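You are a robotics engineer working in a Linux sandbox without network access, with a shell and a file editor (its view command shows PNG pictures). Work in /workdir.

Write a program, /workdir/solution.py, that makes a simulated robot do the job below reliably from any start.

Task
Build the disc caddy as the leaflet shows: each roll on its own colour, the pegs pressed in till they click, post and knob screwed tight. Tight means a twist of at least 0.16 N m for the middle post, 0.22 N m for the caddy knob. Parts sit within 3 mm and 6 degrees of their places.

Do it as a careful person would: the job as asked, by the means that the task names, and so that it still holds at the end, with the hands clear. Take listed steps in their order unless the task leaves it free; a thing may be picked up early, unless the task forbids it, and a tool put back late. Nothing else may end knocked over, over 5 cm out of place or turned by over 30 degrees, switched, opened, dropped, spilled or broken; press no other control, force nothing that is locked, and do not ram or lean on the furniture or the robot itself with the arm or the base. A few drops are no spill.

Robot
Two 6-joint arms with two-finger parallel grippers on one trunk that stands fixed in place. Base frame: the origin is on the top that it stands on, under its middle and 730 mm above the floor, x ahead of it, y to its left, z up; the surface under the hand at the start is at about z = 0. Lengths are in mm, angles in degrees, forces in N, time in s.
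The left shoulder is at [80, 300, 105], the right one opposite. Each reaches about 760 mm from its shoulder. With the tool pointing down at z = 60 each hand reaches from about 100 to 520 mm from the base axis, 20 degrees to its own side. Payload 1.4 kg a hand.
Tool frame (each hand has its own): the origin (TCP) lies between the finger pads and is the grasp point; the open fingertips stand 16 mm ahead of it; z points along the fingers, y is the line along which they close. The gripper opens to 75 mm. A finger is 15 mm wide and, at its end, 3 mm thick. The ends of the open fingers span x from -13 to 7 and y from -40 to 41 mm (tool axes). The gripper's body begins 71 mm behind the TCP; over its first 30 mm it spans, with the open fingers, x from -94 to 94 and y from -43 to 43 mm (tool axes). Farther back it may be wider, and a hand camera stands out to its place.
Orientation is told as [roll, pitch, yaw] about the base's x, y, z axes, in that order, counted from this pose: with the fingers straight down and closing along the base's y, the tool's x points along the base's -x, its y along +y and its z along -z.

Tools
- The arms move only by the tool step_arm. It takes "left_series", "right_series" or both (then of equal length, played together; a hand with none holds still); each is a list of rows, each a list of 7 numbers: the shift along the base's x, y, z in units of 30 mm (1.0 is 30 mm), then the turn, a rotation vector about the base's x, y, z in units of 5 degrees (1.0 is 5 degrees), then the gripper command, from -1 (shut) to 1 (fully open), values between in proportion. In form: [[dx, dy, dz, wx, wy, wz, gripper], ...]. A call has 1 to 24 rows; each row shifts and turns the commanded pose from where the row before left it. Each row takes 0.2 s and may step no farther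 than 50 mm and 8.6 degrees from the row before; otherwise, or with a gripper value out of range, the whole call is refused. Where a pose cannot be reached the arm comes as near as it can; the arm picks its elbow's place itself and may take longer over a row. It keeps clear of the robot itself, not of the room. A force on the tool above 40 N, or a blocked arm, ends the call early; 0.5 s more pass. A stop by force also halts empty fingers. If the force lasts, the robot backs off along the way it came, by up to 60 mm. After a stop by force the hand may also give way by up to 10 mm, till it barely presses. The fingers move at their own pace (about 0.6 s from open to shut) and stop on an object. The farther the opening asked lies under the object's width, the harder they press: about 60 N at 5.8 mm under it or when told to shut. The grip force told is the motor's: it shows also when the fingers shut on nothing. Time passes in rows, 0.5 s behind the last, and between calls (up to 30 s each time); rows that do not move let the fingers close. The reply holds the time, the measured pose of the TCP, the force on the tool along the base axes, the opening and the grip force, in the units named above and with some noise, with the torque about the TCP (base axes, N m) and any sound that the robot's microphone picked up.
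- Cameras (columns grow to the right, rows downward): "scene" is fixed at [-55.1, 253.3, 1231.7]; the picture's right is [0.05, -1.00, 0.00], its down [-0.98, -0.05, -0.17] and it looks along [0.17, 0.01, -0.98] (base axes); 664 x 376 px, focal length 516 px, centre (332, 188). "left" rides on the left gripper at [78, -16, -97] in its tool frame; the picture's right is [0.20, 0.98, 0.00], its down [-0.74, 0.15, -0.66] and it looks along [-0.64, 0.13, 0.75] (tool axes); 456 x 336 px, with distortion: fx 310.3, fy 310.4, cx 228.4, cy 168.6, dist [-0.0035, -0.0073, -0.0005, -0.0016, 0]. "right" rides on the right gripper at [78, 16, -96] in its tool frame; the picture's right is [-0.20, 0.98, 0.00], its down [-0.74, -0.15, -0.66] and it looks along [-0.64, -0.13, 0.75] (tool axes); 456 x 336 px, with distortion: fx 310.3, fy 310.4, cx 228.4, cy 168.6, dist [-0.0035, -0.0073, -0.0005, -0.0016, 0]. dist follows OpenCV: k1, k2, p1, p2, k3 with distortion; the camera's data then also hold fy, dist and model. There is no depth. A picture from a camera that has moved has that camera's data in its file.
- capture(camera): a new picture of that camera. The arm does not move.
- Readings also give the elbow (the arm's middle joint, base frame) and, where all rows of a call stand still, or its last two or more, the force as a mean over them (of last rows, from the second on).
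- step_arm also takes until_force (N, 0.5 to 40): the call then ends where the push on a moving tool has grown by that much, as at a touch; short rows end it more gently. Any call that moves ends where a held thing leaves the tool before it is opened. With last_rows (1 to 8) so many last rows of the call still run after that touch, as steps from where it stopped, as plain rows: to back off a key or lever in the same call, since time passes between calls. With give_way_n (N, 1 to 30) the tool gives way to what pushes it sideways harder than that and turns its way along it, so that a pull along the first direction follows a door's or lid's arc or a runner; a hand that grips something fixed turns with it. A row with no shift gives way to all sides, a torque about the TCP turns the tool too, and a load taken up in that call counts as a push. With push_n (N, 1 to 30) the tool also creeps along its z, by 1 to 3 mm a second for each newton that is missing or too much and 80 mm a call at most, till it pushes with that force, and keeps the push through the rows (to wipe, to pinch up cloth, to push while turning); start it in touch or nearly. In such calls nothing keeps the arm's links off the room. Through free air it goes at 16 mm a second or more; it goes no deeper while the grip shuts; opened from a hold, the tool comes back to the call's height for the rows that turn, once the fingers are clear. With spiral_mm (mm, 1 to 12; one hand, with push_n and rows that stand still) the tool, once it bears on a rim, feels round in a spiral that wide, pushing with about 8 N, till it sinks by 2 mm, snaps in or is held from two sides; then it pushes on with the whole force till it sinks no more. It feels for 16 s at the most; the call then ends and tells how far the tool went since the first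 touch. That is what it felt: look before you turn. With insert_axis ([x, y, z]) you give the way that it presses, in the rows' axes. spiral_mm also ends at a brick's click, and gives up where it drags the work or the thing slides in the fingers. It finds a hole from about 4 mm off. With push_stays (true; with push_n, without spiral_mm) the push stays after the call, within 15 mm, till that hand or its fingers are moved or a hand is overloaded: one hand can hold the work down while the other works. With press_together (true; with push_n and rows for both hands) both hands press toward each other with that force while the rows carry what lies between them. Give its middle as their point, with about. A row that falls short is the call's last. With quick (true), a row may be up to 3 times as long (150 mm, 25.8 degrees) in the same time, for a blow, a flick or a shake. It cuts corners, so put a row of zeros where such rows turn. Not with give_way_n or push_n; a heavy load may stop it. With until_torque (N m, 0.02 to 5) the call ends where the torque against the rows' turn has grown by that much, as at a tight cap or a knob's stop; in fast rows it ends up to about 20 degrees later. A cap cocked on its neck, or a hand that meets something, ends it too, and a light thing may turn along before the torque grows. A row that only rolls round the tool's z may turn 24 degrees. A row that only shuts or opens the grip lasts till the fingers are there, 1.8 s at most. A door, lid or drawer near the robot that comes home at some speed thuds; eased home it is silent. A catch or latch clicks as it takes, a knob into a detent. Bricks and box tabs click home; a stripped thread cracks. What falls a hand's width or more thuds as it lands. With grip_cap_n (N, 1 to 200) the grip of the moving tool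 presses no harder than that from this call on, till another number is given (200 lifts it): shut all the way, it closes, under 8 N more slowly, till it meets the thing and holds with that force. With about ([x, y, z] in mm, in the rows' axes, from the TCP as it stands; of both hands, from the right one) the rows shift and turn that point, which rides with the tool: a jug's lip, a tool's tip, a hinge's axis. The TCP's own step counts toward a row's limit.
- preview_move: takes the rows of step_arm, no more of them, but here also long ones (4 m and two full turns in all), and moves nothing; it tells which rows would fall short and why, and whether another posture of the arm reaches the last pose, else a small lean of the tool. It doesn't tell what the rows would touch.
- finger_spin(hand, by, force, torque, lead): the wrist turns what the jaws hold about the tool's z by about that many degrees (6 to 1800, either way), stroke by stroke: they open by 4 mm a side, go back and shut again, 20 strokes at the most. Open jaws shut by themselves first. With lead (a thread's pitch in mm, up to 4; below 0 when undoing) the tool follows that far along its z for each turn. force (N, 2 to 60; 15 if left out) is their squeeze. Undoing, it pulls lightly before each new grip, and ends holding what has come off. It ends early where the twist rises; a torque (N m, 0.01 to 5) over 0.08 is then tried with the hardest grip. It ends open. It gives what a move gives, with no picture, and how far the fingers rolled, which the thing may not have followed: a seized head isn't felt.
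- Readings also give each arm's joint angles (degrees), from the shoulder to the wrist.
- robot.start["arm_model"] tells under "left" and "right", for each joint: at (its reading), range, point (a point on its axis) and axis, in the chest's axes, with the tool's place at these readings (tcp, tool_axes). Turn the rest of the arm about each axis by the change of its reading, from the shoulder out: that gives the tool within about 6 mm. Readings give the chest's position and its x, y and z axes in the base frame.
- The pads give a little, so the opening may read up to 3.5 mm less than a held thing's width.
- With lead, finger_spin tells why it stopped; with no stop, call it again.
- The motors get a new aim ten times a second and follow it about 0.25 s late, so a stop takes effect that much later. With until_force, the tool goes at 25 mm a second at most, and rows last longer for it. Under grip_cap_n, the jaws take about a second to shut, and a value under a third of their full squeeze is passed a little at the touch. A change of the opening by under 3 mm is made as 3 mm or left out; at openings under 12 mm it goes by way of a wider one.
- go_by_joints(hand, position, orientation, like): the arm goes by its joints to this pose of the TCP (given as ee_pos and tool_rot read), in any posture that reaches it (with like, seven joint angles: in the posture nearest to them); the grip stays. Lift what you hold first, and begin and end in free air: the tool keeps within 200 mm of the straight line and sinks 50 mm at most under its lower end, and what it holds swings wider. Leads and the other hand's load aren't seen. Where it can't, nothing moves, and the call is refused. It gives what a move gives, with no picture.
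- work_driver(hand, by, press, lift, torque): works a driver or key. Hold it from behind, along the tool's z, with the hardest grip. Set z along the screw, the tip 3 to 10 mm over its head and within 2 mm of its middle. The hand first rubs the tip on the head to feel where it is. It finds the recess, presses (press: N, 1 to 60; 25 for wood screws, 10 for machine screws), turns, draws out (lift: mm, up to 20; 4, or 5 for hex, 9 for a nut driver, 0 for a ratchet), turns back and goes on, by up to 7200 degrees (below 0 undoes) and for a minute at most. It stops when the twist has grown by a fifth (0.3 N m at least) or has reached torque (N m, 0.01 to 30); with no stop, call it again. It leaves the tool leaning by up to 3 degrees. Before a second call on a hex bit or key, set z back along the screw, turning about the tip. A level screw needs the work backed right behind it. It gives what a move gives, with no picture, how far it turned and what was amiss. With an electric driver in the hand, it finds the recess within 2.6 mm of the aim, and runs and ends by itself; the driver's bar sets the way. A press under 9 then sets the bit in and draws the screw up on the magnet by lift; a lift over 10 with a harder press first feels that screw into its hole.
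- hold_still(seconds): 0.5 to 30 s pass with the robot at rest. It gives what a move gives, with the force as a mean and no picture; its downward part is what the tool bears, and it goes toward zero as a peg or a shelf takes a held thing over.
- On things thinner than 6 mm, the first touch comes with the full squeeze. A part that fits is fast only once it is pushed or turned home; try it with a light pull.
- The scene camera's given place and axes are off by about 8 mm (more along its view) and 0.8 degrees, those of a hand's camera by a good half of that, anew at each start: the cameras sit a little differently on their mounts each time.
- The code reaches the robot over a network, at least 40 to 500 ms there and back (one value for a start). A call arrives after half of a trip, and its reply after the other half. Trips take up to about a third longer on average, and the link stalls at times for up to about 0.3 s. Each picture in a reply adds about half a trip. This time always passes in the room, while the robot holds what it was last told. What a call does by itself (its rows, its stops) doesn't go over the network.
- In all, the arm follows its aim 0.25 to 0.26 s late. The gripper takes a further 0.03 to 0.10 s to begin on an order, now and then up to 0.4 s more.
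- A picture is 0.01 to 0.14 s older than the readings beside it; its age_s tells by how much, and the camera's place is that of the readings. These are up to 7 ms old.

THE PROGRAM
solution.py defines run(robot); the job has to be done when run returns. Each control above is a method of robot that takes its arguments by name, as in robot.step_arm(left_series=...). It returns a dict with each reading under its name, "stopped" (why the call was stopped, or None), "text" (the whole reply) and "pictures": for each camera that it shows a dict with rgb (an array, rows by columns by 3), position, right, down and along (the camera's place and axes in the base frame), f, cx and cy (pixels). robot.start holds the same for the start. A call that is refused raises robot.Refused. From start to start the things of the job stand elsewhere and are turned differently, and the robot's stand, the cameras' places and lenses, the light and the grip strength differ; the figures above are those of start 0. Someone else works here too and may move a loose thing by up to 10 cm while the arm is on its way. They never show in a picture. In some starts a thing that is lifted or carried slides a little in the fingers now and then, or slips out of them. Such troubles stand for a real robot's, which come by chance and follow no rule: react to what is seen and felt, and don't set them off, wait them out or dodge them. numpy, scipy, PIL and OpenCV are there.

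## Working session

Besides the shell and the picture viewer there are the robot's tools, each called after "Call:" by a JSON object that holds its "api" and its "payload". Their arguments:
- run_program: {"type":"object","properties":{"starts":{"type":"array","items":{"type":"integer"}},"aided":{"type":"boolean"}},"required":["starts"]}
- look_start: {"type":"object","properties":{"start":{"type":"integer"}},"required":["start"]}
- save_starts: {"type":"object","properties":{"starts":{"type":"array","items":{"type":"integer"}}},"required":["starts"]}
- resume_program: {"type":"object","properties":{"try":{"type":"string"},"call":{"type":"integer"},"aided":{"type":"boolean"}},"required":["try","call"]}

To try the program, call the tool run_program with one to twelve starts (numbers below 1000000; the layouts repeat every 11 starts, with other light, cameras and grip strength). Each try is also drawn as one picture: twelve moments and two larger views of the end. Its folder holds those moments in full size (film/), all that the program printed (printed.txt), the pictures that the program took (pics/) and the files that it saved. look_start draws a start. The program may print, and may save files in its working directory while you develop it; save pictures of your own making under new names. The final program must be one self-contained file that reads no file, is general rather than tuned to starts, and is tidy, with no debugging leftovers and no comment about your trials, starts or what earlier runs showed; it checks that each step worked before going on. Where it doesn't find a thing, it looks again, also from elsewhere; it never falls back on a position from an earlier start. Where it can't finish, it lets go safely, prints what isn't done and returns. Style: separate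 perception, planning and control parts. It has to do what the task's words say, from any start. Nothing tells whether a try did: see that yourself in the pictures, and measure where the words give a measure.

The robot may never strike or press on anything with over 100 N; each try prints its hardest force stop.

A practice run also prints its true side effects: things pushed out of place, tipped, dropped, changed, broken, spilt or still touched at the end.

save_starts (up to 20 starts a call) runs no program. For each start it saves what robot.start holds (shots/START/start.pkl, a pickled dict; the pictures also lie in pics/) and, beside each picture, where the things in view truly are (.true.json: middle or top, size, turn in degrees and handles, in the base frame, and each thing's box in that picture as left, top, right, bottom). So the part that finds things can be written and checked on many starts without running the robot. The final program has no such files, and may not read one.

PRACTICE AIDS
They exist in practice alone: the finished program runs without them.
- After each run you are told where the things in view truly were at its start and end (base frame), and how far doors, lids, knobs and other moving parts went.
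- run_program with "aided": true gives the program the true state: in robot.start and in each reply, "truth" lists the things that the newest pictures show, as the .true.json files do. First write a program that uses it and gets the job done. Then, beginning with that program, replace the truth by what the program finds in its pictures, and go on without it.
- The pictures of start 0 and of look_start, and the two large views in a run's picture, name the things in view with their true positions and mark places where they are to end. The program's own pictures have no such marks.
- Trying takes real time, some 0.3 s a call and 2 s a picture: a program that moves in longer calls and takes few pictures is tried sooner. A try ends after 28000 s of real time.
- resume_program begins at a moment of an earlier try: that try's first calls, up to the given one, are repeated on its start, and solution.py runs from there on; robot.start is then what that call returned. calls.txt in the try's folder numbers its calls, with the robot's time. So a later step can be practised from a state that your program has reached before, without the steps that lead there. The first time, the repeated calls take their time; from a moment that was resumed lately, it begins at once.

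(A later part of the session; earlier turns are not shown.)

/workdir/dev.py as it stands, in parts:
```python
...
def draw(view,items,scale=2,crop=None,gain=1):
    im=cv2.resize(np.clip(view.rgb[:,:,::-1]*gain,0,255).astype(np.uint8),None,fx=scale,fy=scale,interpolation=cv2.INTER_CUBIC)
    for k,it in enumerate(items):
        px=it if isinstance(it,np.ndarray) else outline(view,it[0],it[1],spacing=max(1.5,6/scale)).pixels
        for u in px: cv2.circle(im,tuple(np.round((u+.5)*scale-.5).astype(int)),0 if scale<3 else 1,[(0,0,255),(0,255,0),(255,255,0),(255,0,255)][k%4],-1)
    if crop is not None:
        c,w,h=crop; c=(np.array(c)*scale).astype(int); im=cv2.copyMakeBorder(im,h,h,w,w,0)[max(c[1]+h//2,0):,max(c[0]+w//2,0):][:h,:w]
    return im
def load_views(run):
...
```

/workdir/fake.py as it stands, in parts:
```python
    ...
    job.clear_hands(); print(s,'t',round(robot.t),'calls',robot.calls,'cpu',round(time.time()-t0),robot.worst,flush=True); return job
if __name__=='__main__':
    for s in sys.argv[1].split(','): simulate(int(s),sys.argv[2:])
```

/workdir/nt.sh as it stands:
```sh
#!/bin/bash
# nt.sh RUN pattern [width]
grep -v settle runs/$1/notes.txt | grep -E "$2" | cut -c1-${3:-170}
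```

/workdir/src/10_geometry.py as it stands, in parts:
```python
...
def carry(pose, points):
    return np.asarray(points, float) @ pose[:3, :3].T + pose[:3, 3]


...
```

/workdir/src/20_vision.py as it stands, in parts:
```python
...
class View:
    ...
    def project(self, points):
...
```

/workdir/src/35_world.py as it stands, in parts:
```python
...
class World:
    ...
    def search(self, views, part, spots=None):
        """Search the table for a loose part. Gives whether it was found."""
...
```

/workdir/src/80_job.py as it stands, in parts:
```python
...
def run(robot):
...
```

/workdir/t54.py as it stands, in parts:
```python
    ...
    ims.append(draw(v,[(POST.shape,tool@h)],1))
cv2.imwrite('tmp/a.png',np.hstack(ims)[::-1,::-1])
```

Call:
{"api": "run_program", "payload": {"starts": [13,14,15,16,17,18,19,20,21,22,23,24]}}

```text
start 13: the program ran to its end; ended at 804 s after 354 calls; force stops 0; side effects: none; picture: runs/035_start13/film.png
truly, at the start (base frame, mm): caddy base middle [322.0, 357.0, 18.0], turned -95.0 degrees; disc roll middle [296.0, 115.0, 24.0], turned 97.0 degrees; disc roll middle [134.0, 224.0, 24.0], turned 99.0 degrees; disc roll middle [214.0, 187.0, 24.0], turned 93.0 degrees; disc roll middle [107.0, 121.0, 24.0], turned 54.0 degrees; disc roll middle [320.0, 184.0, 24.0], turned 91.0 degrees; caddy lid middle [427.0, 602.0, 13.0], turned 86.0 degrees; brass collar middle [354.0, 70.0, 8.0], turned 82.0 degrees; guide peg middle [164.0, 708.0, 48.0], turned 75.0 degrees; guide peg middle [154.0, 670.0, 48.0], turned 75.0 degrees; guide peg middle [144.0, 631.0, 48.0], turned 75.0 degrees; guide peg middle [133.0, 593.0, 48.0], turned 75.0 degrees; guide peg middle [123.0, 554.0, 48.0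], turned 75.0 degrees; guide peg middle [211.0, 696.0, 48.0], turned 75.0 degrees; guide peg middle [200.0, 657.0, 48.0], turned 75.0 degrees; guide peg middle [190.0, 619.0, 48.0], turned 75.0 degrees
truly, at the end (base frame, mm): caddy base middle [322.0, 357.0, 18.0], turned -95.0 degrees; disc roll middle [264.0, 362.0, 46.0], turned -90.0 degrees; disc roll middle [134.0, 224.0, 24.0], turned 99.0 degrees; disc roll middle [366.0, 319.0, 46.0], turned 86.0 degrees; disc roll middle [107.0, 121.0, 24.0], turned 54.0 degrees; disc roll middle [309.0, 413.0, 46.0], turned -138.0 degrees; brass collar middle [354.0, 70.0, 8.0], turned 82.0 degrees; guide peg middle [164.0, 708.0, 48.0], turned 75.0 degrees; guide peg middle [154.0, 670.0, 48.0], turned 75.0 degrees; guide peg middle [144.0, 631.0, 48.0], turned 75.0 degrees; guide peg middle [133.0, 593.0, 48.0], turned 75.0 degrees; guide peg middle [123.0, 554.0, 48.0], turned 75.0 degrees; guide peg middle [211.0, 696.0, 48.0], turned 75.0 degrees; guide peg middle [200.0, 657.0, 48.0], turned 75.0 degrees; guide peg middle [190.0, 619.0, 48.0], turned 75.0 degrees; guide peg middle [180.0, 580.0, 48.0], turned 75.0 degrees
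Trouble: stopped on the way: stopped in row 4 (left hand): the held thing left the tool; the commanded pose is now the measured one
Trouble: the white roll is not where it was
Trouble: the white roll is not where it was
Trouble: the white roll is not where it was
Trouble: the white roll is not where it was
Trouble: the white roll is not where it was
Trouble: the white roll is not where it was
Trouble: no clear way to a pose
Trouble: the white roll is out of reach
Giving up: too much trouble with one step
Not done: green roll, white roll, peg, peg, peg, peg, peg, peg, peg, peg, peg, peg, lid, collar, knob

start 14: the program ran to its end; ended at 1375 s after 813 calls; force stops 0; side effects: none; picture: runs/035_start14/film.png
truly, at the start (base frame, mm): caddy base middle [297.0, 276.0, 18.0], turned -91.0 degrees; disc roll middle [321.0, 17.0, 24.0], turned 86.0 degrees; disc roll middle [115.0, 109.0, 24.0], turned 126.0 degrees; disc roll middle [290.0, 112.0, 24.0], turned 83.0 degrees; disc roll middle [209.0, 62.0, 24.0], turned 102.0 degrees; disc roll middle [372.0, 121.0, 24.0], turned 73.0 degrees; caddy lid middle [401.0, 532.0, 13.0], turned 95.0 degrees; brass collar middle [393.0, 35.0, 8.0], turned 101.0 degrees; guide peg middle [146.0, 588.0, 48.0], turned 95.0 degrees; guide peg middle [149.0, 548.0, 48.0], turned 95.0 degrees; guide peg middle [153.0, 508.0, 48.0], turned 95.0 degrees; guide peg middle [156.0, 468.0, 48.0], turned 95.0 degrees; guide peg middle [194.0, 592.0, 48.0], turned 95.0 degrees; guide peg middle [197.0, 552.0, 48.0], turned 95.0 degrees; guide peg middle [201.0, 512.0, 48.0], turned 95.0 degrees; guide peg middle [204.0, 472.0, 48.0], turned 95.0 degrees
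truly, at the end (base frame, mm): caddy base middle [297.0, 276.0, 18.0], turned -92.0 degrees; disc roll middle [239.0, 279.0, 46.0], turned -147.0 degrees; disc roll middle [276.0, 222.0, 46.0], turned 132.0 degrees; disc roll middle [342.0, 240.0, 46.0], turned 127.0 degrees; disc roll middle [343.0, 309.0, 46.0], turned 164.0 degrees; disc roll middle [279.0, 332.0, 46.0], turned 167.0 degrees; caddy lid middle [297.0, 276.0, 127.0], turned 60.0 degrees; brass collar middle [297.0, 276.0, 148.0], turned 135.0 degrees; guide peg middle [349.0, 205.0, 64.0], turned 37.0 degrees; guide peg middle [245.0, 204.0, 64.0], turned -8.0 degrees; guide peg middle [212.0, 303.0, 64.0], turned -34.0 degrees; guide peg middle [296.0, 365.0, 64.0], turned 42.0 degrees; guide peg middle [380.0, 304.0, 65.0], turned 54.0 degrees; guide peg middle [379.0, 244.0, 64.0], turned 34.0 degrees; guide peg middle [291.0, 188.0, 65.0], turned 8.0 degrees; guide peg middle [211.0, 254.0, 64.0], turned -7.0 degrees
Trouble: stopped on the way: stopped in row 6 (left hand): the held thing left the tool; the commanded pose is now the measured one
Trouble: the peg does not find its socket
Trouble: the peg does not find its socket
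Trouble: the peg does not find its socket
Trouble: the peg does not find its socket
Trouble: the peg does not find its socket
The caddy is built.

start 15: the program ran to its end; ended at 1447 s after 745 calls; force stops 0; side effects: none; picture: runs/035_start15/film.png
truly, at the start (base frame, mm): caddy base middle [318.0, 265.0, 18.0], turned -88.0 degrees; disc roll middle [307.0, -5.0, 24.0], turned 89.0 degrees; disc roll middle [124.0, 135.0, 24.0], turned 84.0 degrees; disc roll middle [205.0, 107.0, 24.0], turned 104.0 degrees; disc roll middle [221.0, -4.0, 24.0], turned 100.0 degrees; disc roll middle [295.0, 74.0, 24.0], turned 96.0 degrees; caddy lid middle [432.0, 516.0, 13.0], turned 93.0 degrees; brass collar middle [397.0, 6.0, 8.0], turned 122.0 degrees; guide peg middle [171.0, 592.0, 48.0], turned 66.0 degrees; guide peg middle [155.0, 556.0, 48.0], turned 66.0 degrees; guide peg middle [138.0, 519.0, 48.0], turned 66.0 degrees; guide peg middle [122.0, 483.0, 48.0], turned 66.0 degrees; guide peg middle [105.0, 447.0, 48.0], turned 66.0 degrees; guide peg middle [215.0, 573.0, 48.0], turned 66.0 degrees; guide peg middle [199.0, 536.0, 48.0], turned 66.0 degrees; guide peg middle [182.0, 500.0, 48.0], turned 66.0 degrees
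truly, at the end (base frame, mm): caddy base middle [318.0, 265.0, 18.0], turned -88.0 degrees; disc roll middle [260.0, 264.0, 46.0], turned 10.0 degrees; disc roll middle [302.0, 210.0, 46.0], turned 122.0 degrees; disc roll middle [365.0, 232.0, 46.0], turned 88.0 degrees; disc roll middle [365.0, 300.0, 46.0], turned 160.0 degrees; disc roll middle [298.0, 318.0, 46.0], turned -148.0 degrees; caddy lid middle [318.0, 265.0, 127.0], turned 58.0 degrees; brass collar middle [317.0, 265.0, 148.0], turned 147.0 degrees; guide peg middle [400.0, 298.0, 65.0], turned 25.0 degrees; guide peg middle [311.0, 353.0, 64.0], turned 0.0 degrees; guide peg middle [232.0, 286.0, 64.0], turned -67.0 degrees; guide peg middle [271.0, 190.0, 64.0], turned -41.0 degrees; guide peg middle [375.0, 197.0, 64.0], turned -68.0 degrees; guide peg middle [370.0, 336.0, 65.0], turned 13.0 degrees; guide peg middle [266.0, 336.0, 64.0], turned 17.0 degrees; guide peg middle [234.0, 238.0, 64.0], turned -20.0 degrees
Trouble: the peg does not find its socket
The caddy is built.

start 16: the program ran to its end; ended at 1662 s after 844 calls; force stops 0; side effects: none; picture: runs/035_start16/film.png
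truly, at the start (base frame, mm): caddy base middle [298.0, 257.0, 18.0], turned -81.0 degrees; disc roll middle [337.0, -38.0, 24.0], turned 119.0 degrees; disc roll middle [122.0, 160.0, 24.0], turned 117.0 degrees; disc roll middle [252.0, 74.0, 24.0], turned 88.0 degrees; disc roll middle [156.0, 62.0, 24.0], turned 56.0 degrees; disc roll middle [370.0, 69.0, 24.0], turned 111.0 degrees; caddy lid middle [414.0, 531.0, 13.0], turned 82.0 degrees; brass collar middle [436.0, 86.0, 8.0], turned 100.0 degrees; guide peg middle [184.0, 581.0, 48.0], turned 58.0 degrees; guide peg middle [163.0, 548.0, 48.0], turned 58.0 degrees; guide peg middle [141.0, 514.0, 48.0], turned 58.0 degrees; guide peg middle [120.0, 480.0, 48.0], turned 58.0 degrees; guide peg middle [98.0, 447.0, 48.0], turned 58.0 degrees; guide peg middle [225.0, 556.0, 48.0], turned 58.0 degrees; guide peg middle [203.0, 522.0, 48.0], turned 58.0 degrees; guide peg middle [182.0, 488.0, 48.0], turned 58.0 degrees
truly, at the end (base frame, mm): caddy base middle [298.0, 257.0, 18.0], turned -81.0 degrees; disc roll middle [241.0, 247.0, 46.0], turned 39.0 degrees; disc roll middle [290.0, 199.0, 46.0], turned 153.0 degrees; disc roll middle [349.0, 231.0, 46.0], turned 148.0 degrees; disc roll middle [340.0, 298.0, 46.0], turned 126.0 degrees; disc roll middle [272.0, 308.0, 46.0], turned -136.0 degrees; caddy lid middle [298.0, 256.0, 127.0], turned 35.0 degrees; brass collar middle [298.0, 257.0, 148.0], turned 95.0 degrees; guide peg middle [375.0, 299.0, 64.0], turned 10.0 degrees; guide peg middle [281.0, 343.0, 64.0], turned 3.0 degrees; guide peg middle [210.0, 267.0, 64.0], turned -62.0 degrees; guide peg middle [261.0, 177.0, 65.0], turned 7.0 degrees; guide peg middle [362.0, 196.0, 65.0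], turned -69.0 degrees; guide peg middle [341.0, 334.0, 64.0], turned 11.0 degrees; guide peg middle [238.0, 321.0, 64.0], turned 8.0 degrees; guide peg middle [218.0, 220.0, 65.0], turned -21.0 degrees
Trouble: the peg does not find its socket
Trouble: the peg does not find its socket
Trouble: the peg does not find its socket
Trouble: the peg does not find its socket
Trouble: the peg does not find its socket
Trouble: the lid does not go down
Trouble: the lid does not go down
The caddy is built.

start 17: the program ran to its end; ended at 1157 s after 702 calls; force stops 0; side effects: none; picture: runs/035_start17/film.png
truly, at the start (base frame, mm): caddy base middle [248.0, 312.0, 18.0], turned -97.0 degrees; disc roll middle [270.0, 44.0, 24.0], turned 84.0 degrees; disc roll middle [156.0, 136.0, 24.0], turned 78.0 degrees; disc roll middle [254.0, 148.0, 24.0], turned 94.0 degrees; disc roll middle [190.0, 52.0, 24.0], turned 84.0 degrees; disc roll middle [374.0, 140.0, 24.0], turned 101.0 degrees; caddy lid middle [385.0, 576.0, 13.0], turned 86.0 degrees; brass collar middle [352.0, 52.0, 8.0], turned 107.0 degrees; guide peg middle [95.0, 658.0, 48.0], turned 104.0 degrees; guide peg middle [105.0, 619.0, 48.0], turned 104.0 degrees; guide peg middle [114.0, 581.0, 48.0], turned 104.0 degrees; guide peg middle [124.0, 542.0, 48.0], turned 104.0 degrees; guide peg middle [134.0, 503.0, 48.0], turned 104.0 degrees; guide peg middle [141.0, 670.0, 48.0], turned 104.0 degrees; guide peg middle [151.0, 631.0, 48.0], turned 104.0 degrees; guide peg middle [161.0, 592.0, 48.0], turned 104.0 degrees
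truly, at the end (base frame, mm): caddy base middle [248.0, 312.0, 18.0], turned -97.0 degrees; disc roll middle [191.0, 320.0, 46.0], turned -104.0 degrees; disc roll middle [223.0, 258.0, 46.0], turned 59.0 degrees; disc roll middle [290.0, 272.0, 46.0], turned 131.0 degrees; disc roll middle [298.0, 340.0, 46.0], turned 142.0 degrees; disc roll middle [236.0, 368.0, 46.0], turned -167.0 degrees; caddy lid middle [385.0, 576.0, 13.0], turned 86.0 degrees; guide peg middle [392.0, 330.0, 6.0], turned -105.0 degrees; guide peg middle [190.0, 245.0, 64.0], turned 43.0 degrees; guide peg middle [327.0, 333.0, 73.0], turned 31.0 degrees; guide peg middle [141.0, 670.0, 48.0], turned 104.0 degrees; guide peg middle [327.0, 272.0, 65.0], turned -12.0 degrees; guide peg middle [234.0, 225.0, 64.0], turned 79.0 degrees; guide peg middle [161.0, 299.0, 64.0], turned 74.0 degrees; guide peg middle [208.0, 390.0, 64.0], turned 75.0 degrees; middle post middle [248.0, 312.0, 94.0], turned 166.0 degrees
Trouble: the peg does not sit right
Trouble: the fingers did not get the peg
Trouble: the fingers did not get the peg
Trouble: the peg is not where it was
Trouble: the peg is not where it was
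Trouble: the peg is not where it was
Trouble: the peg is not where it was
Trouble: the peg does not find its socket
Trouble: the fingers did not get the peg
Trouble: the fingers did not get the peg
Trouble: the fingers did not get the peg
Trouble: the fingers did not get the peg
Trouble: the fingers did not get the peg
Trouble: the fingers did not get the peg
Trouble: the fingers did not get the peg
Trouble: the fingers did not get the peg
Giving up: too much trouble with one step
Not done: peg, peg, lid, collar, knob

start 18: the program ran to its end; ended at 1329 s after 794 calls; force stops 0; side effects: none; picture: runs/035_start18/film.png
truly, at the start (base frame, mm): caddy base middle [281.0, 265.0, 18.0], turned -92.0 degrees; disc roll middle [305.0, 21.0, 24.0], turned 81.0 degrees; disc roll middle [94.0, 136.0, 24.0], turned 126.0 degrees; disc roll middle [303.0, 98.0, 24.0], turned 82.0 degrees; disc roll middle [195.0, -8.0, 24.0], turned 98.0 degrees; disc roll middle [392.0, 84.0, 24.0], turned 108.0 degrees; caddy lid middle [406.0, 522.0, 13.0], turned 89.0 degrees; brass collar middle [399.0, 4.0, 8.0], turned 110.0 degrees; guide peg middle [208.0, 626.0, 48.0], turned 69.0 degrees; guide peg middle [194.0, 589.0, 48.0], turned 69.0 degrees; guide peg middle [180.0, 552.0, 48.0], turned 69.0 degrees; guide peg middle [165.0, 514.0, 48.0], turned 69.0 degrees; guide peg middle [151.0, 477.0, 48.0], turned 69.0 degrees; guide peg middle [253.0, 609.0, 48.0], turned 69.0 degrees; guide peg middle [239.0, 572.0, 48.0], turned 69.0 degrees; guide peg middle [224.0, 534.0, 48.0], turned 69.0 degrees
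truly, at the end (base frame, mm): caddy base middle [281.0, 265.0, 18.0], turned -92.0 degrees; disc roll middle [224.0, 267.0, 46.0], turned -1.0 degrees; disc roll middle [262.0, 211.0, 46.0], turned 173.0 degrees; disc roll middle [327.0, 231.0, 46.0], turned 127.0 degrees; disc roll middle [330.0, 297.0, 46.0], turned 165.0 degrees; disc roll middle [265.0, 320.0, 46.0], turned -152.0 degrees; caddy lid middle [282.0, 265.0, 127.0], turned 46.0 degrees; brass collar middle [281.0, 265.0, 148.0], turned -149.0 degrees; guide peg middle [365.0, 293.0, 64.0], turned 110.0 degrees; guide peg middle [333.0, 194.0, 64.0], turned 1.0 degrees; guide peg middle [229.0, 194.0, 64.0], turned -28.0 degrees; guide peg middle [197.0, 293.0, 64.0], turned 36.0 degrees; guide peg middle [281.0, 354.0, 64.0], turned 8.0 degrees; guide peg middle [363.0, 232.0, 64.0], turned 51.0 degrees; guide peg middle [275.0, 177.0, 64.0], turned -21.0 degrees; guide peg middle [195.0, 244.0, 64.0], turned -41.0 degrees
Trouble: the peg does not find its socket
Trouble: the peg does not find its socket
Trouble: the peg does not find its socket
Trouble: the peg does not find its socket
Trouble: the peg does not find its socket
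The caddy is built.

start 19: the program ran to its end; ended at 1402 s after 715 calls; force stops 0; side effects: none; picture: runs/035_start19/film.png
truly, at the start (base frame, mm): caddy base middle [283.0, 153.0, 18.0], turned -83.0 degrees; disc roll middle [295.0, -97.0, 24.0], turned 89.0 degrees; disc roll middle [106.0, 83.0, 24.0], turned 96.0 degrees; disc roll middle [264.0, -15.0, 24.0], turned 115.0 degrees; disc roll middle [159.0, -103.0, 24.0], turned 69.0 degrees; disc roll middle [368.0, -12.0, 24.0], turned 88.0 degrees; caddy lid middle [419.0, 441.0, 13.0], turned 86.0 degrees; brass collar middle [385.0, -79.0, 8.0], turned 109.0 degrees; guide peg middle [146.0, 507.0, 48.0], turned 112.0 degrees; guide peg middle [161.0, 470.0, 48.0], turned 112.0 degrees; guide peg middle [207.0, 359.0, 48.0], turned 112.0 degrees; guide peg middle [190.0, 525.0, 48.0], turned 112.0 degrees; guide peg middle [205.0, 488.0, 48.0], turned 112.0 degrees; guide peg middle [251.0, 377.0, 48.0], turned 112.0 degrees; middle post middle [316.0, -195.0, 72.0], turned 84.0 degrees; caddy knob middle [261.0, -208.0, 19.0], turned 105.0 degrees
truly, at the end (base frame, mm): caddy base middle [283.0, 153.0, 18.0], turned -83.0 degrees; disc roll middle [226.0, 147.0, 46.0], turned 16.0 degrees; disc roll middle [272.0, 98.0, 46.0], turned 111.0 degrees; disc roll middle [333.0, 127.0, 46.0], turned 104.0 degrees; disc roll middle [324.0, 192.0, 46.0], turned 148.0 degrees; disc roll middle [258.0, 205.0, 46.0], turned -150.0 degrees; caddy lid middle [283.0, 153.0, 127.0], turned 33.0 degrees; brass collar middle [283.0, 154.0, 148.0], turned 126.0 degrees; guide peg middle [346.0, 92.0, 64.0], turned 58.0 degrees; guide peg middle [243.0, 74.0, 64.0],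 turned 0.0 degrees; guide peg middle [195.0, 166.0, 64.0], turned 3.0 degrees; guide peg middle [268.0, 241.0, 64.0], turned 29.0 degrees; guide peg middle [328.0, 229.0, 64.0], turned 46.0 degrees; guide peg middle [361.0, 194.0, 65.0], turned 113.0 degrees; guide peg middle [369.0, 134.0, 64.0], turned 16.0 degrees; guide peg middle [291.0, 66.0, 64.0], turned -7.0 degrees
The caddy is built.

start 20: the program ran to its end; ended at 1665 s after 876 calls; force stops 0; side effects: none; picture: runs/035_start20/film.png
truly, at the start (base frame, mm): caddy base middle [260.0, 47.0, 18.0], turned -88.0 degrees; disc roll middle [294.0, -179.0, 24.0], turned 75.0 degrees; disc roll middle [154.0, -114.0, 24.0], turned 102.0 degrees; disc roll middle [291.0, -107.0, 24.0], turned 88.0 degrees; disc roll middle [168.0, -195.0, 24.0], turned 83.0 degrees; disc roll middle [396.0, -104.0, 24.0], turned 94.0 degrees; caddy lid middle [482.0, 301.0, 13.0], turned 99.0 degrees; brass collar middle [375.0, -166.0, 8.0], turned 85.0 degrees; guide peg middle [189.0, 338.0, 48.0], turned 74.0 degrees; guide peg middle [177.0, 299.0, 48.0], turned 74.0 degrees; guide peg middle [166.0, 261.0, 48.0], turned 74.0 degrees; guide peg middle [155.0, 222.0, 48.0], turned 74.0 degrees; guide peg middle [246.0, 362.0, 48.0], turned 74.0 degrees; guide peg middle [235.0, 324.0, 48.0], turned 74.0 degrees; guide peg middle [223.0, 286.0, 48.0], turned 74.0 degrees; guide peg middle [212.0, 247.0, 48.0], turned 74.0 degrees
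truly, at the end (base frame, mm): caddy base middle [260.0, 47.0, 18.0], turned -88.0 degrees; disc roll middle [203.0, 45.0, 46.0], turned 134.0 degrees; disc roll middle [245.0, -9.0, 46.0], turned 110.0 degrees; disc roll middle [309.0, 14.0, 46.0], turned 75.0 degrees; disc roll middle [306.0, 83.0, 46.0], turned 55.0 degrees; disc roll middle [242.0, 101.0, 46.0], turned 42.0 degrees; caddy lid middle [261.0, 47.0, 127.0], turned 47.0 degrees; brass collar middle [260.0, 46.0, 148.0], turned 131.0 degrees; guide peg middle [343.0, 79.0, 64.0], turned -45.0 degrees; guide peg middle [317.0, -21.0, 64.0], turned 15.0 degrees; guide peg middle [213.0, -28.0, 65.0], turned -38.0 degrees; guide peg middle [175.0, 69.0, 64.0], turned -33.0 degrees; guide peg middle [255.0, 135.0, 64.0], turned 117.0 degrees; guide peg middle [344.0, 19.0, 67.0], turned -106.0 degrees; guide peg middle [176.0, 20.0, 65.0], turned -20.0 degrees; guide peg middle [209.0, 119.0, 64.0], turned 28.0 degrees
Trouble: the peg does not find its socket
Trouble: the peg does not find its socket
Trouble: the peg does not find its socket
Trouble: the peg does not find its socket
Trouble: the knob is not where it was
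The caddy is built.

start 21: the program ran to its end; ended at 1484 s after 750 calls; force stops 0; side effects: none; picture: runs/035_start21/film.png
truly, at the start (base frame, mm): caddy base middle [297.0, 262.0, 18.0], turned -93.0 degrees; disc roll middle [290.0, 10.0, 24.0], turned 77.0 degrees; disc roll middle [125.0, 133.0, 24.0], turned 101.0 degrees; disc roll middle [273.0, 84.0, 24.0], turned 86.0 degrees; disc roll middle [187.0, 2.0, 24.0], turned 50.0 degrees; disc roll middle [384.0, 95.0, 24.0], turned 72.0 degrees; caddy lid middle [433.0, 531.0, 13.0], turned 90.0 degrees; brass collar middle [352.0, -2.0, 8.0], turned 79.0 degrees; guide peg middle [121.0, 588.0, 48.0], turned 108.0 degrees; guide peg middle [133.0, 550.0, 48.0], turned 108.0 degrees; guide peg middle [146.0, 512.0, 48.0], turned 108.0 degrees; guide peg middle [158.0, 474.0, 48.0], turned 108.0 degrees; guide peg middle [167.0, 603.0, 48.0], turned 108.0 degrees; guide peg middle [179.0, 565.0, 48.0], turned 108.0 degrees; guide peg middle [191.0, 527.0, 48.0], turned 108.0 degrees; guide peg middle [204.0, 489.0, 48.0], turned 108.0 degrees
truly, at the end (base frame, mm): caddy base middle [297.0, 262.0, 18.0], turned -93.0 degrees; disc roll middle [238.0, 266.0, 46.0], turned -1.0 degrees; disc roll middle [276.0, 207.0, 46.0], turned 128.0 degrees; disc roll middle [340.0, 226.0, 46.0], turned 133.0 degrees; disc roll middle [344.0, 293.0, 46.0], turned 117.0 degrees; disc roll middle [281.0, 319.0, 46.0], turned 165.0 degrees; caddy lid middle [297.0, 262.0, 127.0], turned 50.0 degrees; brass collar middle [297.0, 262.0, 148.0], turned 101.0 degrees; guide peg middle [252.0, 338.0, 64.0], turned 44.0 degrees; guide peg middle [211.0, 243.0, 64.0], turned 11.0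 degrees; guide peg middle [289.0, 174.0, 65.0], turned 15.0 degrees; guide peg middle [378.0, 227.0, 64.0], turned 56.0 degrees; guide peg middle [381.0, 288.0, 64.0], turned 87.0 degrees; guide peg middle [298.0, 350.0, 64.0], turned 49.0 degrees; guide peg middle [213.0, 291.0, 64.0], turned -15.0 degrees; guide peg middle [243.0, 192.0, 64.0], turned 62.0 degrees
Trouble: the blue roll is not where it was
The caddy is built.

start 22: the program ran to its end; ended at 1599 s after 784 calls; force stops 0; side effects: none; picture: runs/035_start22/film.png
truly, at the start (base frame, mm): caddy base middle [283.0, 427.0, 18.0], turned -92.0 degrees; disc roll middle [227.0, 147.0, 24.0], turned 96.0 degrees; disc roll middle [172.0, 244.0, 24.0], turned 96.0 degrees; disc roll middle [243.0, 248.0, 24.0], turned 85.0 degrees; disc roll middle [114.0, 126.0, 24.0], turned 86.0 degrees; disc roll middle [351.0, 251.0, 24.0], turned 100.0 degrees; caddy lid middle [321.0, 715.0, 13.0], turned 97.0 degrees; brass collar middle [365.0, 179.0, 8.0], turned 81.0 degrees; guide peg middle [72.0, 715.0, 48.0], turned 90.0 degrees; guide peg middle [72.0, 675.0, 48.0], turned 90.0 degrees; guide peg middle [72.0, 635.0, 48.0], turned 90.0 degrees; guide peg middle [72.0, 595.0, 48.0], turned 90.0 degrees; guide peg middle [72.0, 555.0, 48.0], turned 90.0 degrees; guide peg middle [120.0, 715.0, 48.0], turned 90.0 degrees; guide peg middle [120.0, 675.0, 48.0], turned 90.0 degrees; guide peg middle [120.0, 635.0, 48.0], turned 90.0 degrees
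truly, at the end (base frame, mm): caddy base middle [283.0, 427.0, 18.0], turned -92.0 degrees; disc roll middle [225.0, 428.0, 46.0], turned 142.0 degrees; disc roll middle [264.0, 372.0, 46.0], turned 103.0 degrees; disc roll middle [330.0, 390.0, 46.0], turned 105.0 degrees; disc roll middle [332.0, 458.0, 46.0], turned 161.0 degrees; disc roll middle [268.0, 483.0, 46.0], turned 176.0 degrees; caddy lid middle [283.0, 426.0, 127.0], turned 68.0 degrees; brass collar middle [283.0, 427.0, 148.0], turned 142.0 degrees; guide peg middle [335.0, 355.0, 64.0], turned -82.0 degrees; guide peg middle [231.0, 356.0, 65.0], turned 15.0 degrees; guide peg middle [199.0, 455.0, 64.0], turned 52.0 degrees; guide peg middle [197.0, 406.0, 64.0], turned 71.0 degrees; guide peg middle [367.0, 454.0, 65.0], turned -69.0 degrees; guide peg middle [365.0, 393.0, 65.0], turned 16.0 degrees; guide peg middle [276.0, 339.0, 64.0], turned 18.0 degrees; guide peg middle [237.0, 502.0, 64.0], turned 59.0 degrees
Trouble: the peg does not find its socket
Trouble: the peg does not find its socket
Trouble: the peg does not find its socket
The caddy is built.

start 23: the program ran to its end; ended at 1434 s after 766 calls; force stops 0; side effects: none; picture: runs/035_start23/film.png
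truly, at the start (base frame, mm): caddy base middle [271.0, 271.0, 18.0], turned -95.0 degrees; disc roll middle [274.0, -3.0, 24.0], turned 86.0 degrees; disc roll middle [100.0, 146.0, 24.0], turned 88.0 degrees; disc roll middle [259.0, 116.0, 24.0], turned 91.0 degrees; disc roll middle [122.0, 42.0, 24.0], turned 100.0 degrees; disc roll middle [364.0, 59.0, 24.0], turned 64.0 degrees; caddy lid middle [434.0, 539.0, 13.0], turned 82.0 degrees; brass collar middle [376.0, -11.0, 8.0], turned 64.0 degrees; guide peg middle [175.0, 561.0, 48.0], turned 96.0 degrees; guide peg middle [179.0, 521.0, 48.0], turned 96.0 degrees; guide peg middle [183.0, 481.0, 48.0], turned 96.0 degrees; guide peg middle [219.0, 605.0, 48.0], turned 96.0 degrees; guide peg middle [223.0, 565.0, 48.0], turned 96.0 degrees; guide peg middle [227.0, 526.0, 48.0], turned 96.0 degrees; middle post middle [372.0, -87.0, 72.0], turned 75.0 degrees; caddy knob middle [248.0, -73.0, 19.0], turned 87.0 degrees
truly, at the end (base frame, mm): caddy base middle [270.0, 271.0, 18.0], turned -95.0 degrees; disc roll middle [213.0, 277.0, 46.0], turned 7.0 degrees; disc roll middle [248.0, 218.0, 46.0], turned 120.0 degrees; disc roll middle [313.0, 234.0, 46.0], turned 134.0 degrees; disc roll middle [319.0, 300.0, 46.0], turned 171.0 degrees; disc roll middle [258.0, 328.0, 46.0], turned 165.0 degrees; caddy lid middle [270.0, 271.0, 127.0], turned 31.0 degrees; brass collar middle [271.0, 271.0, 148.0], turned 94.0 degrees; guide peg middle [319.0, 197.0, 64.0], turned 41.0 degrees; guide peg middle [215.0, 203.0, 64.0], turned -1.0 degrees; guide peg middle [188.0, 303.0, 64.0], turned -29.0 degrees; guide peg middle [275.0, 359.0, 64.0], turned 46.0 degrees; guide peg middle [356.0, 294.0,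 64.0], turned 77.0 degrees; guide peg middle [350.0, 234.0, 65.0], turned 37.0 degrees; guide peg middle [259.0, 184.0, 64.0], turned 13.0 degrees; guide peg middle [184.0, 255.0, 64.0], turned -6.0 degrees
Trouble: the peg does not find its socket
The caddy is built.

start 24: the program ran to its end; ended at 832 s after 469 calls; force stops 0; side effects: none; picture: runs/035_start24/film.png
truly, at the start (base frame, mm): caddy base middle [322.0, 357.0, 18.0], turned -95.0 degrees; disc roll middle [296.0, 115.0, 24.0], turned 97.0 degrees; disc roll middle [134.0, 224.0, 24.0], turned 99.0 degrees; disc roll middle [214.0, 187.0, 24.0], turned 93.0 degrees; disc roll middle [107.0, 121.0, 24.0], turned 54.0 degrees; disc roll middle [320.0, 184.0, 24.0], turned 91.0 degrees; caddy lid middle [427.0, 602.0, 13.0], turned 86.0 degrees; brass collar middle [354.0, 70.0, 8.0], turned 82.0 degrees; guide peg middle [164.0, 708.0, 48.0], turned 75.0 degrees; guide peg middle [154.0, 670.0, 48.0], turned 75.0 degrees; guide peg middle [144.0, 631.0, 48.0], turned 75.0 degrees; guide peg middle [133.0, 593.0, 48.0], turned 75.0 degrees; guide peg middle [123.0, 554.0, 48.0], turned 75.0 degrees; guide peg middle [211.0, 696.0, 48.0], turned 75.0 degrees; guide peg middle [200.0, 657.0, 48.0], turned 75.0 degrees; guide peg middle [190.0, 619.0, 48.0], turned 75.0 degrees
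truly, at the end (base frame, mm): caddy base middle [322.0, 357.0, 18.0], turned -95.0 degrees; disc roll middle [296.0, 115.0, 24.0], turned 97.0 degrees; disc roll middle [134.0, 224.0, 24.0], turned 99.0 degrees; disc roll middle [214.0, 187.0, 24.0], turned 93.0 degrees; disc roll middle [320.0, 184.0, 24.0], turned 91.0 degrees; caddy lid middle [427.0, 602.0, 13.0], turned 86.0 degrees; brass collar middle [354.0, 70.0, 8.0], turned 82.0 degrees; guide peg middle [164.0, 708.0, 48.0], turned 75.0 degrees; guide peg middle [154.0, 670.0, 48.0], turned 75.0 degrees; guide peg middle [144.0, 631.0, 48.0], turned 75.0 degrees; guide peg middle [133.0, 593.0, 48.0], turned 75.0 degrees; guide peg middle [123.0, 554.0, 48.0], turned 75.0 degrees; guide peg middle [211.0, 696.0, 48.0], turned 75.0 degrees; guide peg middle [200.0, 657.0, 48.0], turned 75.0 degrees; guide peg middle [190.0, 619.0, 48.0], turned 75.0 degrees; guide peg middle [180.0, 580.0, 48.0], turned 75.0 degrees
Trouble: the base is not found
Trouble: the base is not found
Trouble: the base is not found
Trouble: the base is not found
Trouble: the base is not found
Trouble: the base is not found
Trouble: the base is not found
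Trouble: the base is not found
Giving up: too much trouble with one step
Not done: post, green roll, blue roll, pink roll, white roll, yellow roll, peg, peg, peg, peg, peg, peg, peg, peg, peg, peg, lid, collar, knob
```

```bash
cd /workdir && cat > t55.py <<'E'
import sys,glob,re
for f in sorted(glob.glob(f'runs/{sys.argv[1]}*/notes.txt')):
    out=[]; went=''; t0=0; br=''
    for l in open(f):
        t=int(re.search(r' t(\d+)\]',l).group(1)) if re.search(r' t(\d+)\]',l) else 0
        if 'aligned' in l: t0=t
        if 'grip peg' in l: g=l.split()[5]
        if '] pressed' in l:
            v=[float(x) for x in re.search(r'pressed \[(.*?)\]',l).group(1).split()]
            out.append(f"{v[2]:.1f}{'' if 'True' in l else '!'}({t-t0}s)")
    print(f.split('/')[1][4:],' '.join(out))
E
python t55.py 035
```

```text
start13 
start14 7.6!(18s) 13.2!(18s) 9.6!(18s) 13.2!(19s) 3.3!(18s) 9.8!(19s) -9.0(5s) -1.7(12s) -1.2(4s) -0.9(4s) 0.7(5s) 0.1(4s) 0.1(5s) 0.1(4s) -2.2(4s)
start15 -0.7(19s) 7.5!(19s) -0.8(9s) -1.3(15s) 1.9!(20s) -2.5(4s) -0.5(5s) -1.5(4s) -0.3(19s) 1.6!(19s) -0.9(6s)
start16 1.9(5s) -0.8(4s) -1.3(4s) -1.0(18s) -1.3(5s) 10.4!(19s) 11.0!(19s) 7.9!(19s) 12.8!(19s) -4.6!(19s) 2.9!(19s) 11.5!(18s) -8.2(4s) -1.1(6s) 0.7(5s)
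start17 -19.6!(22s) 2.3!(19s) -0.8(4s) -2.0(4s) 11.2!(18s) -1.2(4s) -0.7(5s) -1.5(4s) 0.5(6s) 1.7(4s)
start18 0.3(5s) 1.6(8s) 0.1(8s) -1.6(4s) 10.7!(18s) 12.2!(19s) 2.0(13s) 10.1!(19s) 15.4!(18s) 0.8(4s) 11.2!(18s) 0.9(4s) -0.2(5s) -0.1(4s) -1.4(6s)
start19 -23.4(10s) -0.7(19s) 0.4(6s) -0.4(6s) -18.8(8s) -16.9(6s) -31.4(8s) 0.2(8s) -12.8(5s) -25.1(7s)
start20 -1.3(15s) 1.8!(6s) 10.6!(20s) -1.1(4s) -1.9(5s) -2.1(5s) -1.5(6s) -2.2(4s) 9.8!(18s) 11.6!(19s) 8.3!(19s) 6.0(12s) -0.3(5s) -0.1(7s)
start21 -1.9(5s) 0.5(5s) -0.3(5s) -1.5(5s) -0.6(4s) -1.3(5s) -1.3(8s) 2.8!(19s) -0.5(7s) 1.0(5s)
start22 -1.1(5s) -0.8(7s) 2.5!(19s) -1.5(6s) 8.0!(19s) -3.6(6s) 8.9!(19s) 6.9!(20s) -1.9(5s) -2.1(8s) -2.1(11s) -2.2(4s) -1.5(15s)
start23 5.4!(18s) 1.1(4s) 0.5(5s) -1.0(4s) 0.2(11s) -1.2(4s) -0.5(4s) -0.2(4s) 10.9!(19s) 4.5!(19s) -0.0(7s)
start24 
```

```bash
cd /workdir && for s in 13 14 15 16 17 18 19 20 21 22 23; do echo -n "$s: "; grep -A0 'opening 1[01]' runs/035_start$s/notes.txt | awk '{printf "%s/%s ",$5,$6}' | cut -c1-60; echo; done; for s in 0 1 3 4 5 6; do grep 'opening 1[01]' runs/030_start$s/notes.txt | head -1 | cut -c1-45; done; ./nt.sh 035_start19 'first touch|pressed|opening 1' 130 | head -16; ./nt.sh 035_start17 '.' 150 | awk '/===== peg/{f=1} f' | grep -vE 'rack|base|grip' | head -30
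```

```text
13: 
14: 10.8/58.7 / 10.5/58.8 / 10.8/58.8 / 10.8/59.0 / 10.5/59.1 / 

15: 10.7/55.9 / 10.7/55.7 / 10.7/55.9 / 10.7/56.2 / 10.7/55.9 / 

16: 10.5/56.6 / 10.5/56.9 / 10.5/57.4 / 10.5/57.2 / 10.5/57.2 / 

17: 10.9/53.8 / 10.5/53.8 / 10.9/53.9 / 10.5/54.1 / 10.9/53.9 / 

18: 10.6/55.4 / 10.6/54.9 / 10.6/55.0 / 10.6/55.0 / 10.6/54.4 / 

19: 10.5/49.6 / 10.9/50.4 / 10.5/50.6 / 10.5/50.1 / 10.5/49.6 / 

20: 10.6/56.9 / 10.6/57.6 / 10.8/57.4 / 10.6/57.3 / 10.6/57.1 / 

21: 10.7/56.7 / 10.4/56.9 / 10.7/57.4 / 10.4/57.1 / 10.7/56.9 / 

22: 10.4/60.1 / 10.4/59.4 / 10.8/60.2 / 10.4/60.0 / 10.8/60.5 / 

23: 10.8/50.3 / 10.8/50.4 / 10.5/49.3 / 10.8/50.2 / 10.8/49.8 / 

[306 p63 t618] opening 10.6 60.0 held [-1.05 
[304 p64 t553] opening 10.7 50.4 held [-0.24 
[308 p65 t522] opening 10.6 59.6 held [-0.54 
[303 p63 t525] opening 10.6 56.1 held [-0.6  
[294 p64 t537] opening 10.5 57.1 held [-1.01 
[292 p64 t549] opening 10.5 54.0 held [-0.79 
[308 p63 t572] opening 10.5 49.6 held [ 0.56 -0.26 72.19]
[317 p65 t596]   ! step_arm ['the left tool went since the first touch: [0.2, -0.4, -30.3]', 'heard: snap', 'stopped in row 12 (le
[317 p65 t596] pressed [  1.11  -3.21 -23.37] True
[331 p69 t617] opening 10.9 50.4 held [-1.22  0.19 73.49]
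[340 p71 t650]   ! step_arm ['the left tool went since the first touch: [0.3, -2.9, -7.8]', 'heard: snap', 'stopped in row 12 (lef
[340 p71 t650] pressed [-1.46 -1.75 -0.66] True
[353 p74 t671] opening 10.5 50.6 held [-1.24  0.15 71.1 ]
[362 p76 t691]   ! step_arm ['the left tool went since the first touch: [-0.4, -0.2, -6.0]', 'heard: snap', 'stopped in row 12 (le
[362 p76 t691] pressed [ 0.12 -3.02  0.39] True
[377 p80 t714] opening 10.5 50.1 held [-0.82  0.14 72.94]
[387 p82 t736]   ! step_arm ['the left tool went since the first touch: [-0.3, 0.4, -4.7]', 'heard: snap', 'stopped in row 12 (lef
[387 p82 t736] pressed [-0.77 -0.05 -0.43] True
[398 p85 t755] opening 10.5 49.6 held [-1.05  0.13 71.96]
[408 p87 t778]   ! step_arm ['the left tool went since the first touch: [0.6, -2.6, -24.9]', 'heard: snap', 'stopped in row 12 (le
[408 p87 t778] pressed [ -2.14  -5.55 -18.81] True
[421 p90 t801] opening 10.5 50.0 held [-0.66  0.93 71.68]
[279 p58 t479] ===== peg
[288 p61 t505] grasp miss 1.8473624252484238 [ 0.29  0.12 -0.08]
[290 p61 t507] opening 10.9 53.8 held [30.48 -0.45 61.56]
[291 p61 t508] bring peg 37 twist -20
[295 p62 t516] held peg [-0.74  0.24 -1.13 -0.07 -0.13  0.  ] 0.94 59 [-0.88  0.18 -1.62 -0.08 -1.5   0.01] 0.91 59
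[297 p63 t518] held peg [-0.07  0.02 -0.   -0.   -0.01  0.  ] 1.0 33 [-0.71  0.04  0.35 -0.01 -0.68  0.  ] 0.97 33
[300 p63 t521] aligned 1.2 [ 0.42 -0.31 12.99]
[301 p63 t542]   ! step_arm ['the left tool went since the first touch: [52.4, -12.1, -33.2]']
[302 p63 t543]   ! step_arm ["stopped in row 2 (left hand): the force on the tool changed by as much as was asked; the commanded pose now lies on the 
[302 p63 t543] pressed [ 53.82 -45.77 -19.59] None
[304 p63 t547]   ! step_arm ["stopped in row 2 (left hand): the force on the tool changed by as much as was asked; the commanded pose now lies on the 
[306 p63 t551]   ! step_arm ["stopped in row 2 (left hand): the force on the tool changed by as much as was asked; the commanded pose now lies on the 
[308 p64 t553] seated peg [-0.13 -0.19  0.07 -0.18  0.13  0.  ] 0.36 16
[308 p64 t553] TROUBLE the peg does not sit right
[313 p65 t560] locate peg [0.52 7.12 0.04] 0.71 20 0.36
[316 p66 t563] locate peg [5.46 1.5  0.05] 0.63 29 0.48
[318 p67 t566] locate peg [-0.15  0.14 -0.26] 0.64 36 0.49
[318 p67 t566] grasp miss 1.653394005689481 [ 0.06 -0.47  0.03]
[321 p67 t569] opening 0.0 41.7 held [-0.99 -0.08 71.71]
[321 p67 t569] TROUBLE the fingers did not get the peg
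[326 p68 t575] locate peg [  3.45 -14.02  -0.04] 0.56 20 0.4
[330 p69 t579] locate peg [-2.96 -0.85 -0.13] 0.46 23 0.44
[332 p70 t582] locate peg [-1.19  0.61 -0.07] 0.54 35 0.46
[332 p70 t582] grasp miss 1.4694979361588654 [-0.13  0.3  -0.13]
[334 p70 t584] opening 0.0 41.1 held [-1.16  0.33 70.98]
[334 p70 t584] TROUBLE the fingers did not get the peg
[339 p71 t590] locate peg [-3.46  9.6  -0.06] 0.69 20 0.33
[342 p72 t594] locate peg [5.71 2.19 0.1 ] 0.51 24 0.48
[344 p73 t596] locate peg [-0.47  0.28 -0.09] 0.41 24 0.48
[344 p73 t596] TROUBLE the peg is not where it was
```

```bash
cd /workdir && sed -i "s/if 'True' in l else/if 'True' in l or 'snap' in l else/" t55.py && python t55.py 030; python t55.py 031; ./nt.sh 035_start18 'bring peg|aligned|first touch|pressed|held peg|held search' 125 | sed -n 45,85p | sed -e 's/! step_arm ..the left tool went since the//' -e 's/^\[\([0-9]*\) p\([0-9]*\) t[0-9]*\]/\1 p\2/' | cut -c1-100
```

```text
start0 -5.5(4s) -2.5(16s) -1.8(5s) -2.3(6s) -3.1(11s) -3.3(4s) -3.6(4s) -2.1!(18s) -2.3(5s) 0.9!(18s)
start1 -1.5(5s) -1.3(5s) -1.1(4s) -2.2(4s) 0.4!(18s) -2.8(6s) -2.7(5s) 3.1!(18s) -25.3!(20s)
start3 -5.0!(18s) -8.7(5s) 1.8(6s) -2.4(6s) 7.2!(18s) -1.4(4s) -4.8(5s) -1.9(7s) -0.1!(18s) 10.2!(17s) 0.5(3s) 1.8!(17s)
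start4 -2.5(12s) -3.5!(18s) -1.5(4s) -3.2(4s) -2.4(4s) 3.8!(19s) -60.9!(11s)
start5 1.0(6s) 1.1!(19s) -24.8!(20s)
start6 -0.1(4s) -1.6(5s) -3.1(5s) -1.6(4s) -2.1(5s) -2.6(4s) -3.2(4s) -1.8(4s) -1.0(5s) -1.4(4s)
start10 -0.5(5s) -2.1(6s) -0.5(7s) -0.2(5s) -0.8(6s) -0.3(4s) 0.4(6s) -1.5(17s) 0.1(13s) -1.4(5s)
start12 -0.8(5s) -0.4(5s) 10.2!(18s) -0.5(4s) -0.8(9s) -0.8(15s) -1.0(4s) -0.2(9s) 0.6(6s) 0.9(6s) 0.2(6s)
start2 
start7 -0.8(5s) 1.1(5s) -0.0(13s) -0.5(5s) -1.6(6s) -1.8(5s) -1.9(19s) -1.0(5s) -1.3(5s) -1.5(5s)
start8 -2.0(6s) -0.4(13s) -1.2(5s) -2.4(7s) -1.4(5s) -1.6(4s) -0.7(4s) 2.3!(18s) -2.0(6s) -1.0(6s)
start9 -0.6(6s) 1.2(5s) -0.3!(19s) -0.3(6s) -1.1(6s) -0.3(6s) -1.4(14s) 0.2(6s) 2.5!(18s) -1.4(4s)
423 p88 bring peg 33 twist 0
426 p89 held peg [ 0.17 -0.1   0.05  0.02  0.17 -0.  ] 0.89 33 [ 1.44 -0.19  2.09  0.12  2.57 -0.  ]
428 p90 held peg [ 0.31 -0.   -0.1  -0.01  0.11  0.  ] 0.86 32 [ 7.09 -0.42  3.96  0.19  8.29  0.  ]
434 p90 aligned 0.1 [ 0.22 -0.1  12.75]
435 p90    first touch: [-4.4, -1.7, -10.8]', 'heard: snap', 'stopped in row 
435 p90 pressed [-1.96  0.37  2.03] True
450 p93 bring peg 37 twist -35
454 p94 held peg [ 0.43  0.58 -0.72 -0.2  -0.06  0.  ] 0.9 36 [ 1.1   0.25 -2.77 -0.11 -0.99  0.  ] 
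456 p95 held peg [ 0.88 -0.22  0.06  0.07  0.33 -0.  ] 0.85 35 [ 4.72 -0.44  8.91  0.16  4.45 -0.  ]
458 p95 aligned 1.4 [-0.41  0.3  12.42]
459 p95    first touch: [-0.8, 3.9, 0.0]']
460 p95 pressed [ 2.46 -0.09 10.09] None
462 p96 held search peg [ 4.56 -0.3  -5.42  0.08  5.72 -0.  ] 0.88 38
464 p96 bring peg 32 twist 75
467 p97 held peg [-0.08 -0.07  0.19  0.04  0.03 -0.  ] 0.84 36 [-3.28  0.18  5.23 -0.04 -4.45  0.  ]
469 p98 held peg [ 0.43 -0.07 -0.15  0.    0.18 -0.  ] 0.67 29 [ 8.01 -0.46  7.91  0.19  7.07 -0.  ]
477 p98 aligned 0.4 [-1.31 -0.46 14.44]
478 p98    first touch: [-1.6, 3.9, 0.1]']
479 p98 pressed [-2.9  -1.73 15.38] None
481 p99 held search peg [-5.    0.18  3.34 -0.09 -6.94  0.01] 0.98 40
483 p99 bring peg 34 twist -30
486 p100 held peg [-0.24  0.13  0.03 -0.03 -0.21  0.  ] 0.93 38 [-0.18  0.06 -0.84 -0.04 -0.78  0.  
488 p101 held peg [ 0.7  -0.09 -0.15 -0.    0.33 -0.  ] 0.83 34 [-2.49  0.14  7.51 -0.11 -3.25 -0.  
489 p101 aligned 1.6 [ 0.21  0.1  12.75]
490 p101    first touch: [-2.3, 0.4, -10.2]', 'heard: snap', 'stopped in row 
490 p101 pressed [-1.21  2.43  0.83] True
504 p104 bring peg 36 twist 35
508 p105 held peg [ 0.26  0.46 -0.66 -0.15 -0.09  0.  ] 0.89 34 [ 0.98  0.19 -3.09 -0.07 -1.2  -0.  
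510 p106 held peg [ 0.01  0.07 -0.14  0.02 -0.12  0.  ] 0.95 37 [ 0.33 -0.06 -1.01  0.04 -0.5   0.  
513 p106 aligned 1.7 [ 0.2  -0.22 12.45]
514 p106    first touch: [-1.3, 3.4, -0.2]']
515 p106 pressed [-1.46 -1.55 11.21] None
517 p107 held search peg [-0.29 -0.05 -0.47  0.02 -0.66  0.  ] 0.92 35
520 p107 bring peg 35 twist 35
524 p108 held peg [ 0.09 -0.06 -0.3   0.05 -0.01  0.  ] 0.95 36 [ 0.28 -0.12 -0.79  0.07 -0.18  0.  
526 p109 held peg [ 0.28 -0.06 -0.16  0.02  0.1   0.  ] 0.97 38 [ 0.35 -0.06 -0.22  0.02  0.15  0.  
528 p109 aligned 2.3 [-0.44  0.11 12.9 ]
529 p109    first touch: [-1.3, -0.3, -6.5]', 'heard: snap', 'stopped in row 
529 p109 pressed [-1.08  0.73  0.95] True
546 p113 bring peg 39 twist -30
550 p114 held peg [ 1.24  0.29 -0.79 -0.1   0.39 -0.  ] 0.9 35 [ 2.58  0.07 -1.01  0.    1.39 -0.  ]
```

```bash
cd /workdir && cat > t56.py <<'E'
from dev import *
import re
def tiles(run,pics,S=4,W=230,H=330):
    st,L,V=load_views(run); out=[]
    for k in pics:
        fits=[e for e in L if e['kind']=='fit' and e['pic']==k and e['name']=='peg']
        f=fits[0]; v=V[k]; c=v.project(carry(f['pose'],[0,0,18]))
        im=draw(v,[f['px'].astype(float)] if 'raw' not in sys.argv else [],S,(c,W,H),1.2)[::-1,::-1].copy()
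        cv2.putText(im,f'{run[9:]}:{k}',(3,14),0,0.5,(0,255,255),1); out.append(im)
    return out
if __name__=='__main__':
    T=[]
    for a in sys.argv[1:]:
        if ':' in a: r,p=a.split(':'); T+=tiles(r,map(int,p.split(',')))
    n=7; T+=[T[0]*0]*(-len(T)%n)
    cv2.imwrite('tmp/a.png',np.vstack([np.hstack(T[i:i+n]) for i in range(0,len(T),n)]))
E
for s in 14 16 20 22; do echo $s $(grep 'held search' runs/035_start$s/notes.txt | awk '{print $2}'); done; python t56.py 035_start18:95,96,98,99,106,107,109 035_start17:63
```

```text
14 p70 p73 p76 p79 p87
16 p93 p96 p99 p102 p115 p134 p137
20 p89 p117 p120 p124
22 p86 p94 p97
```

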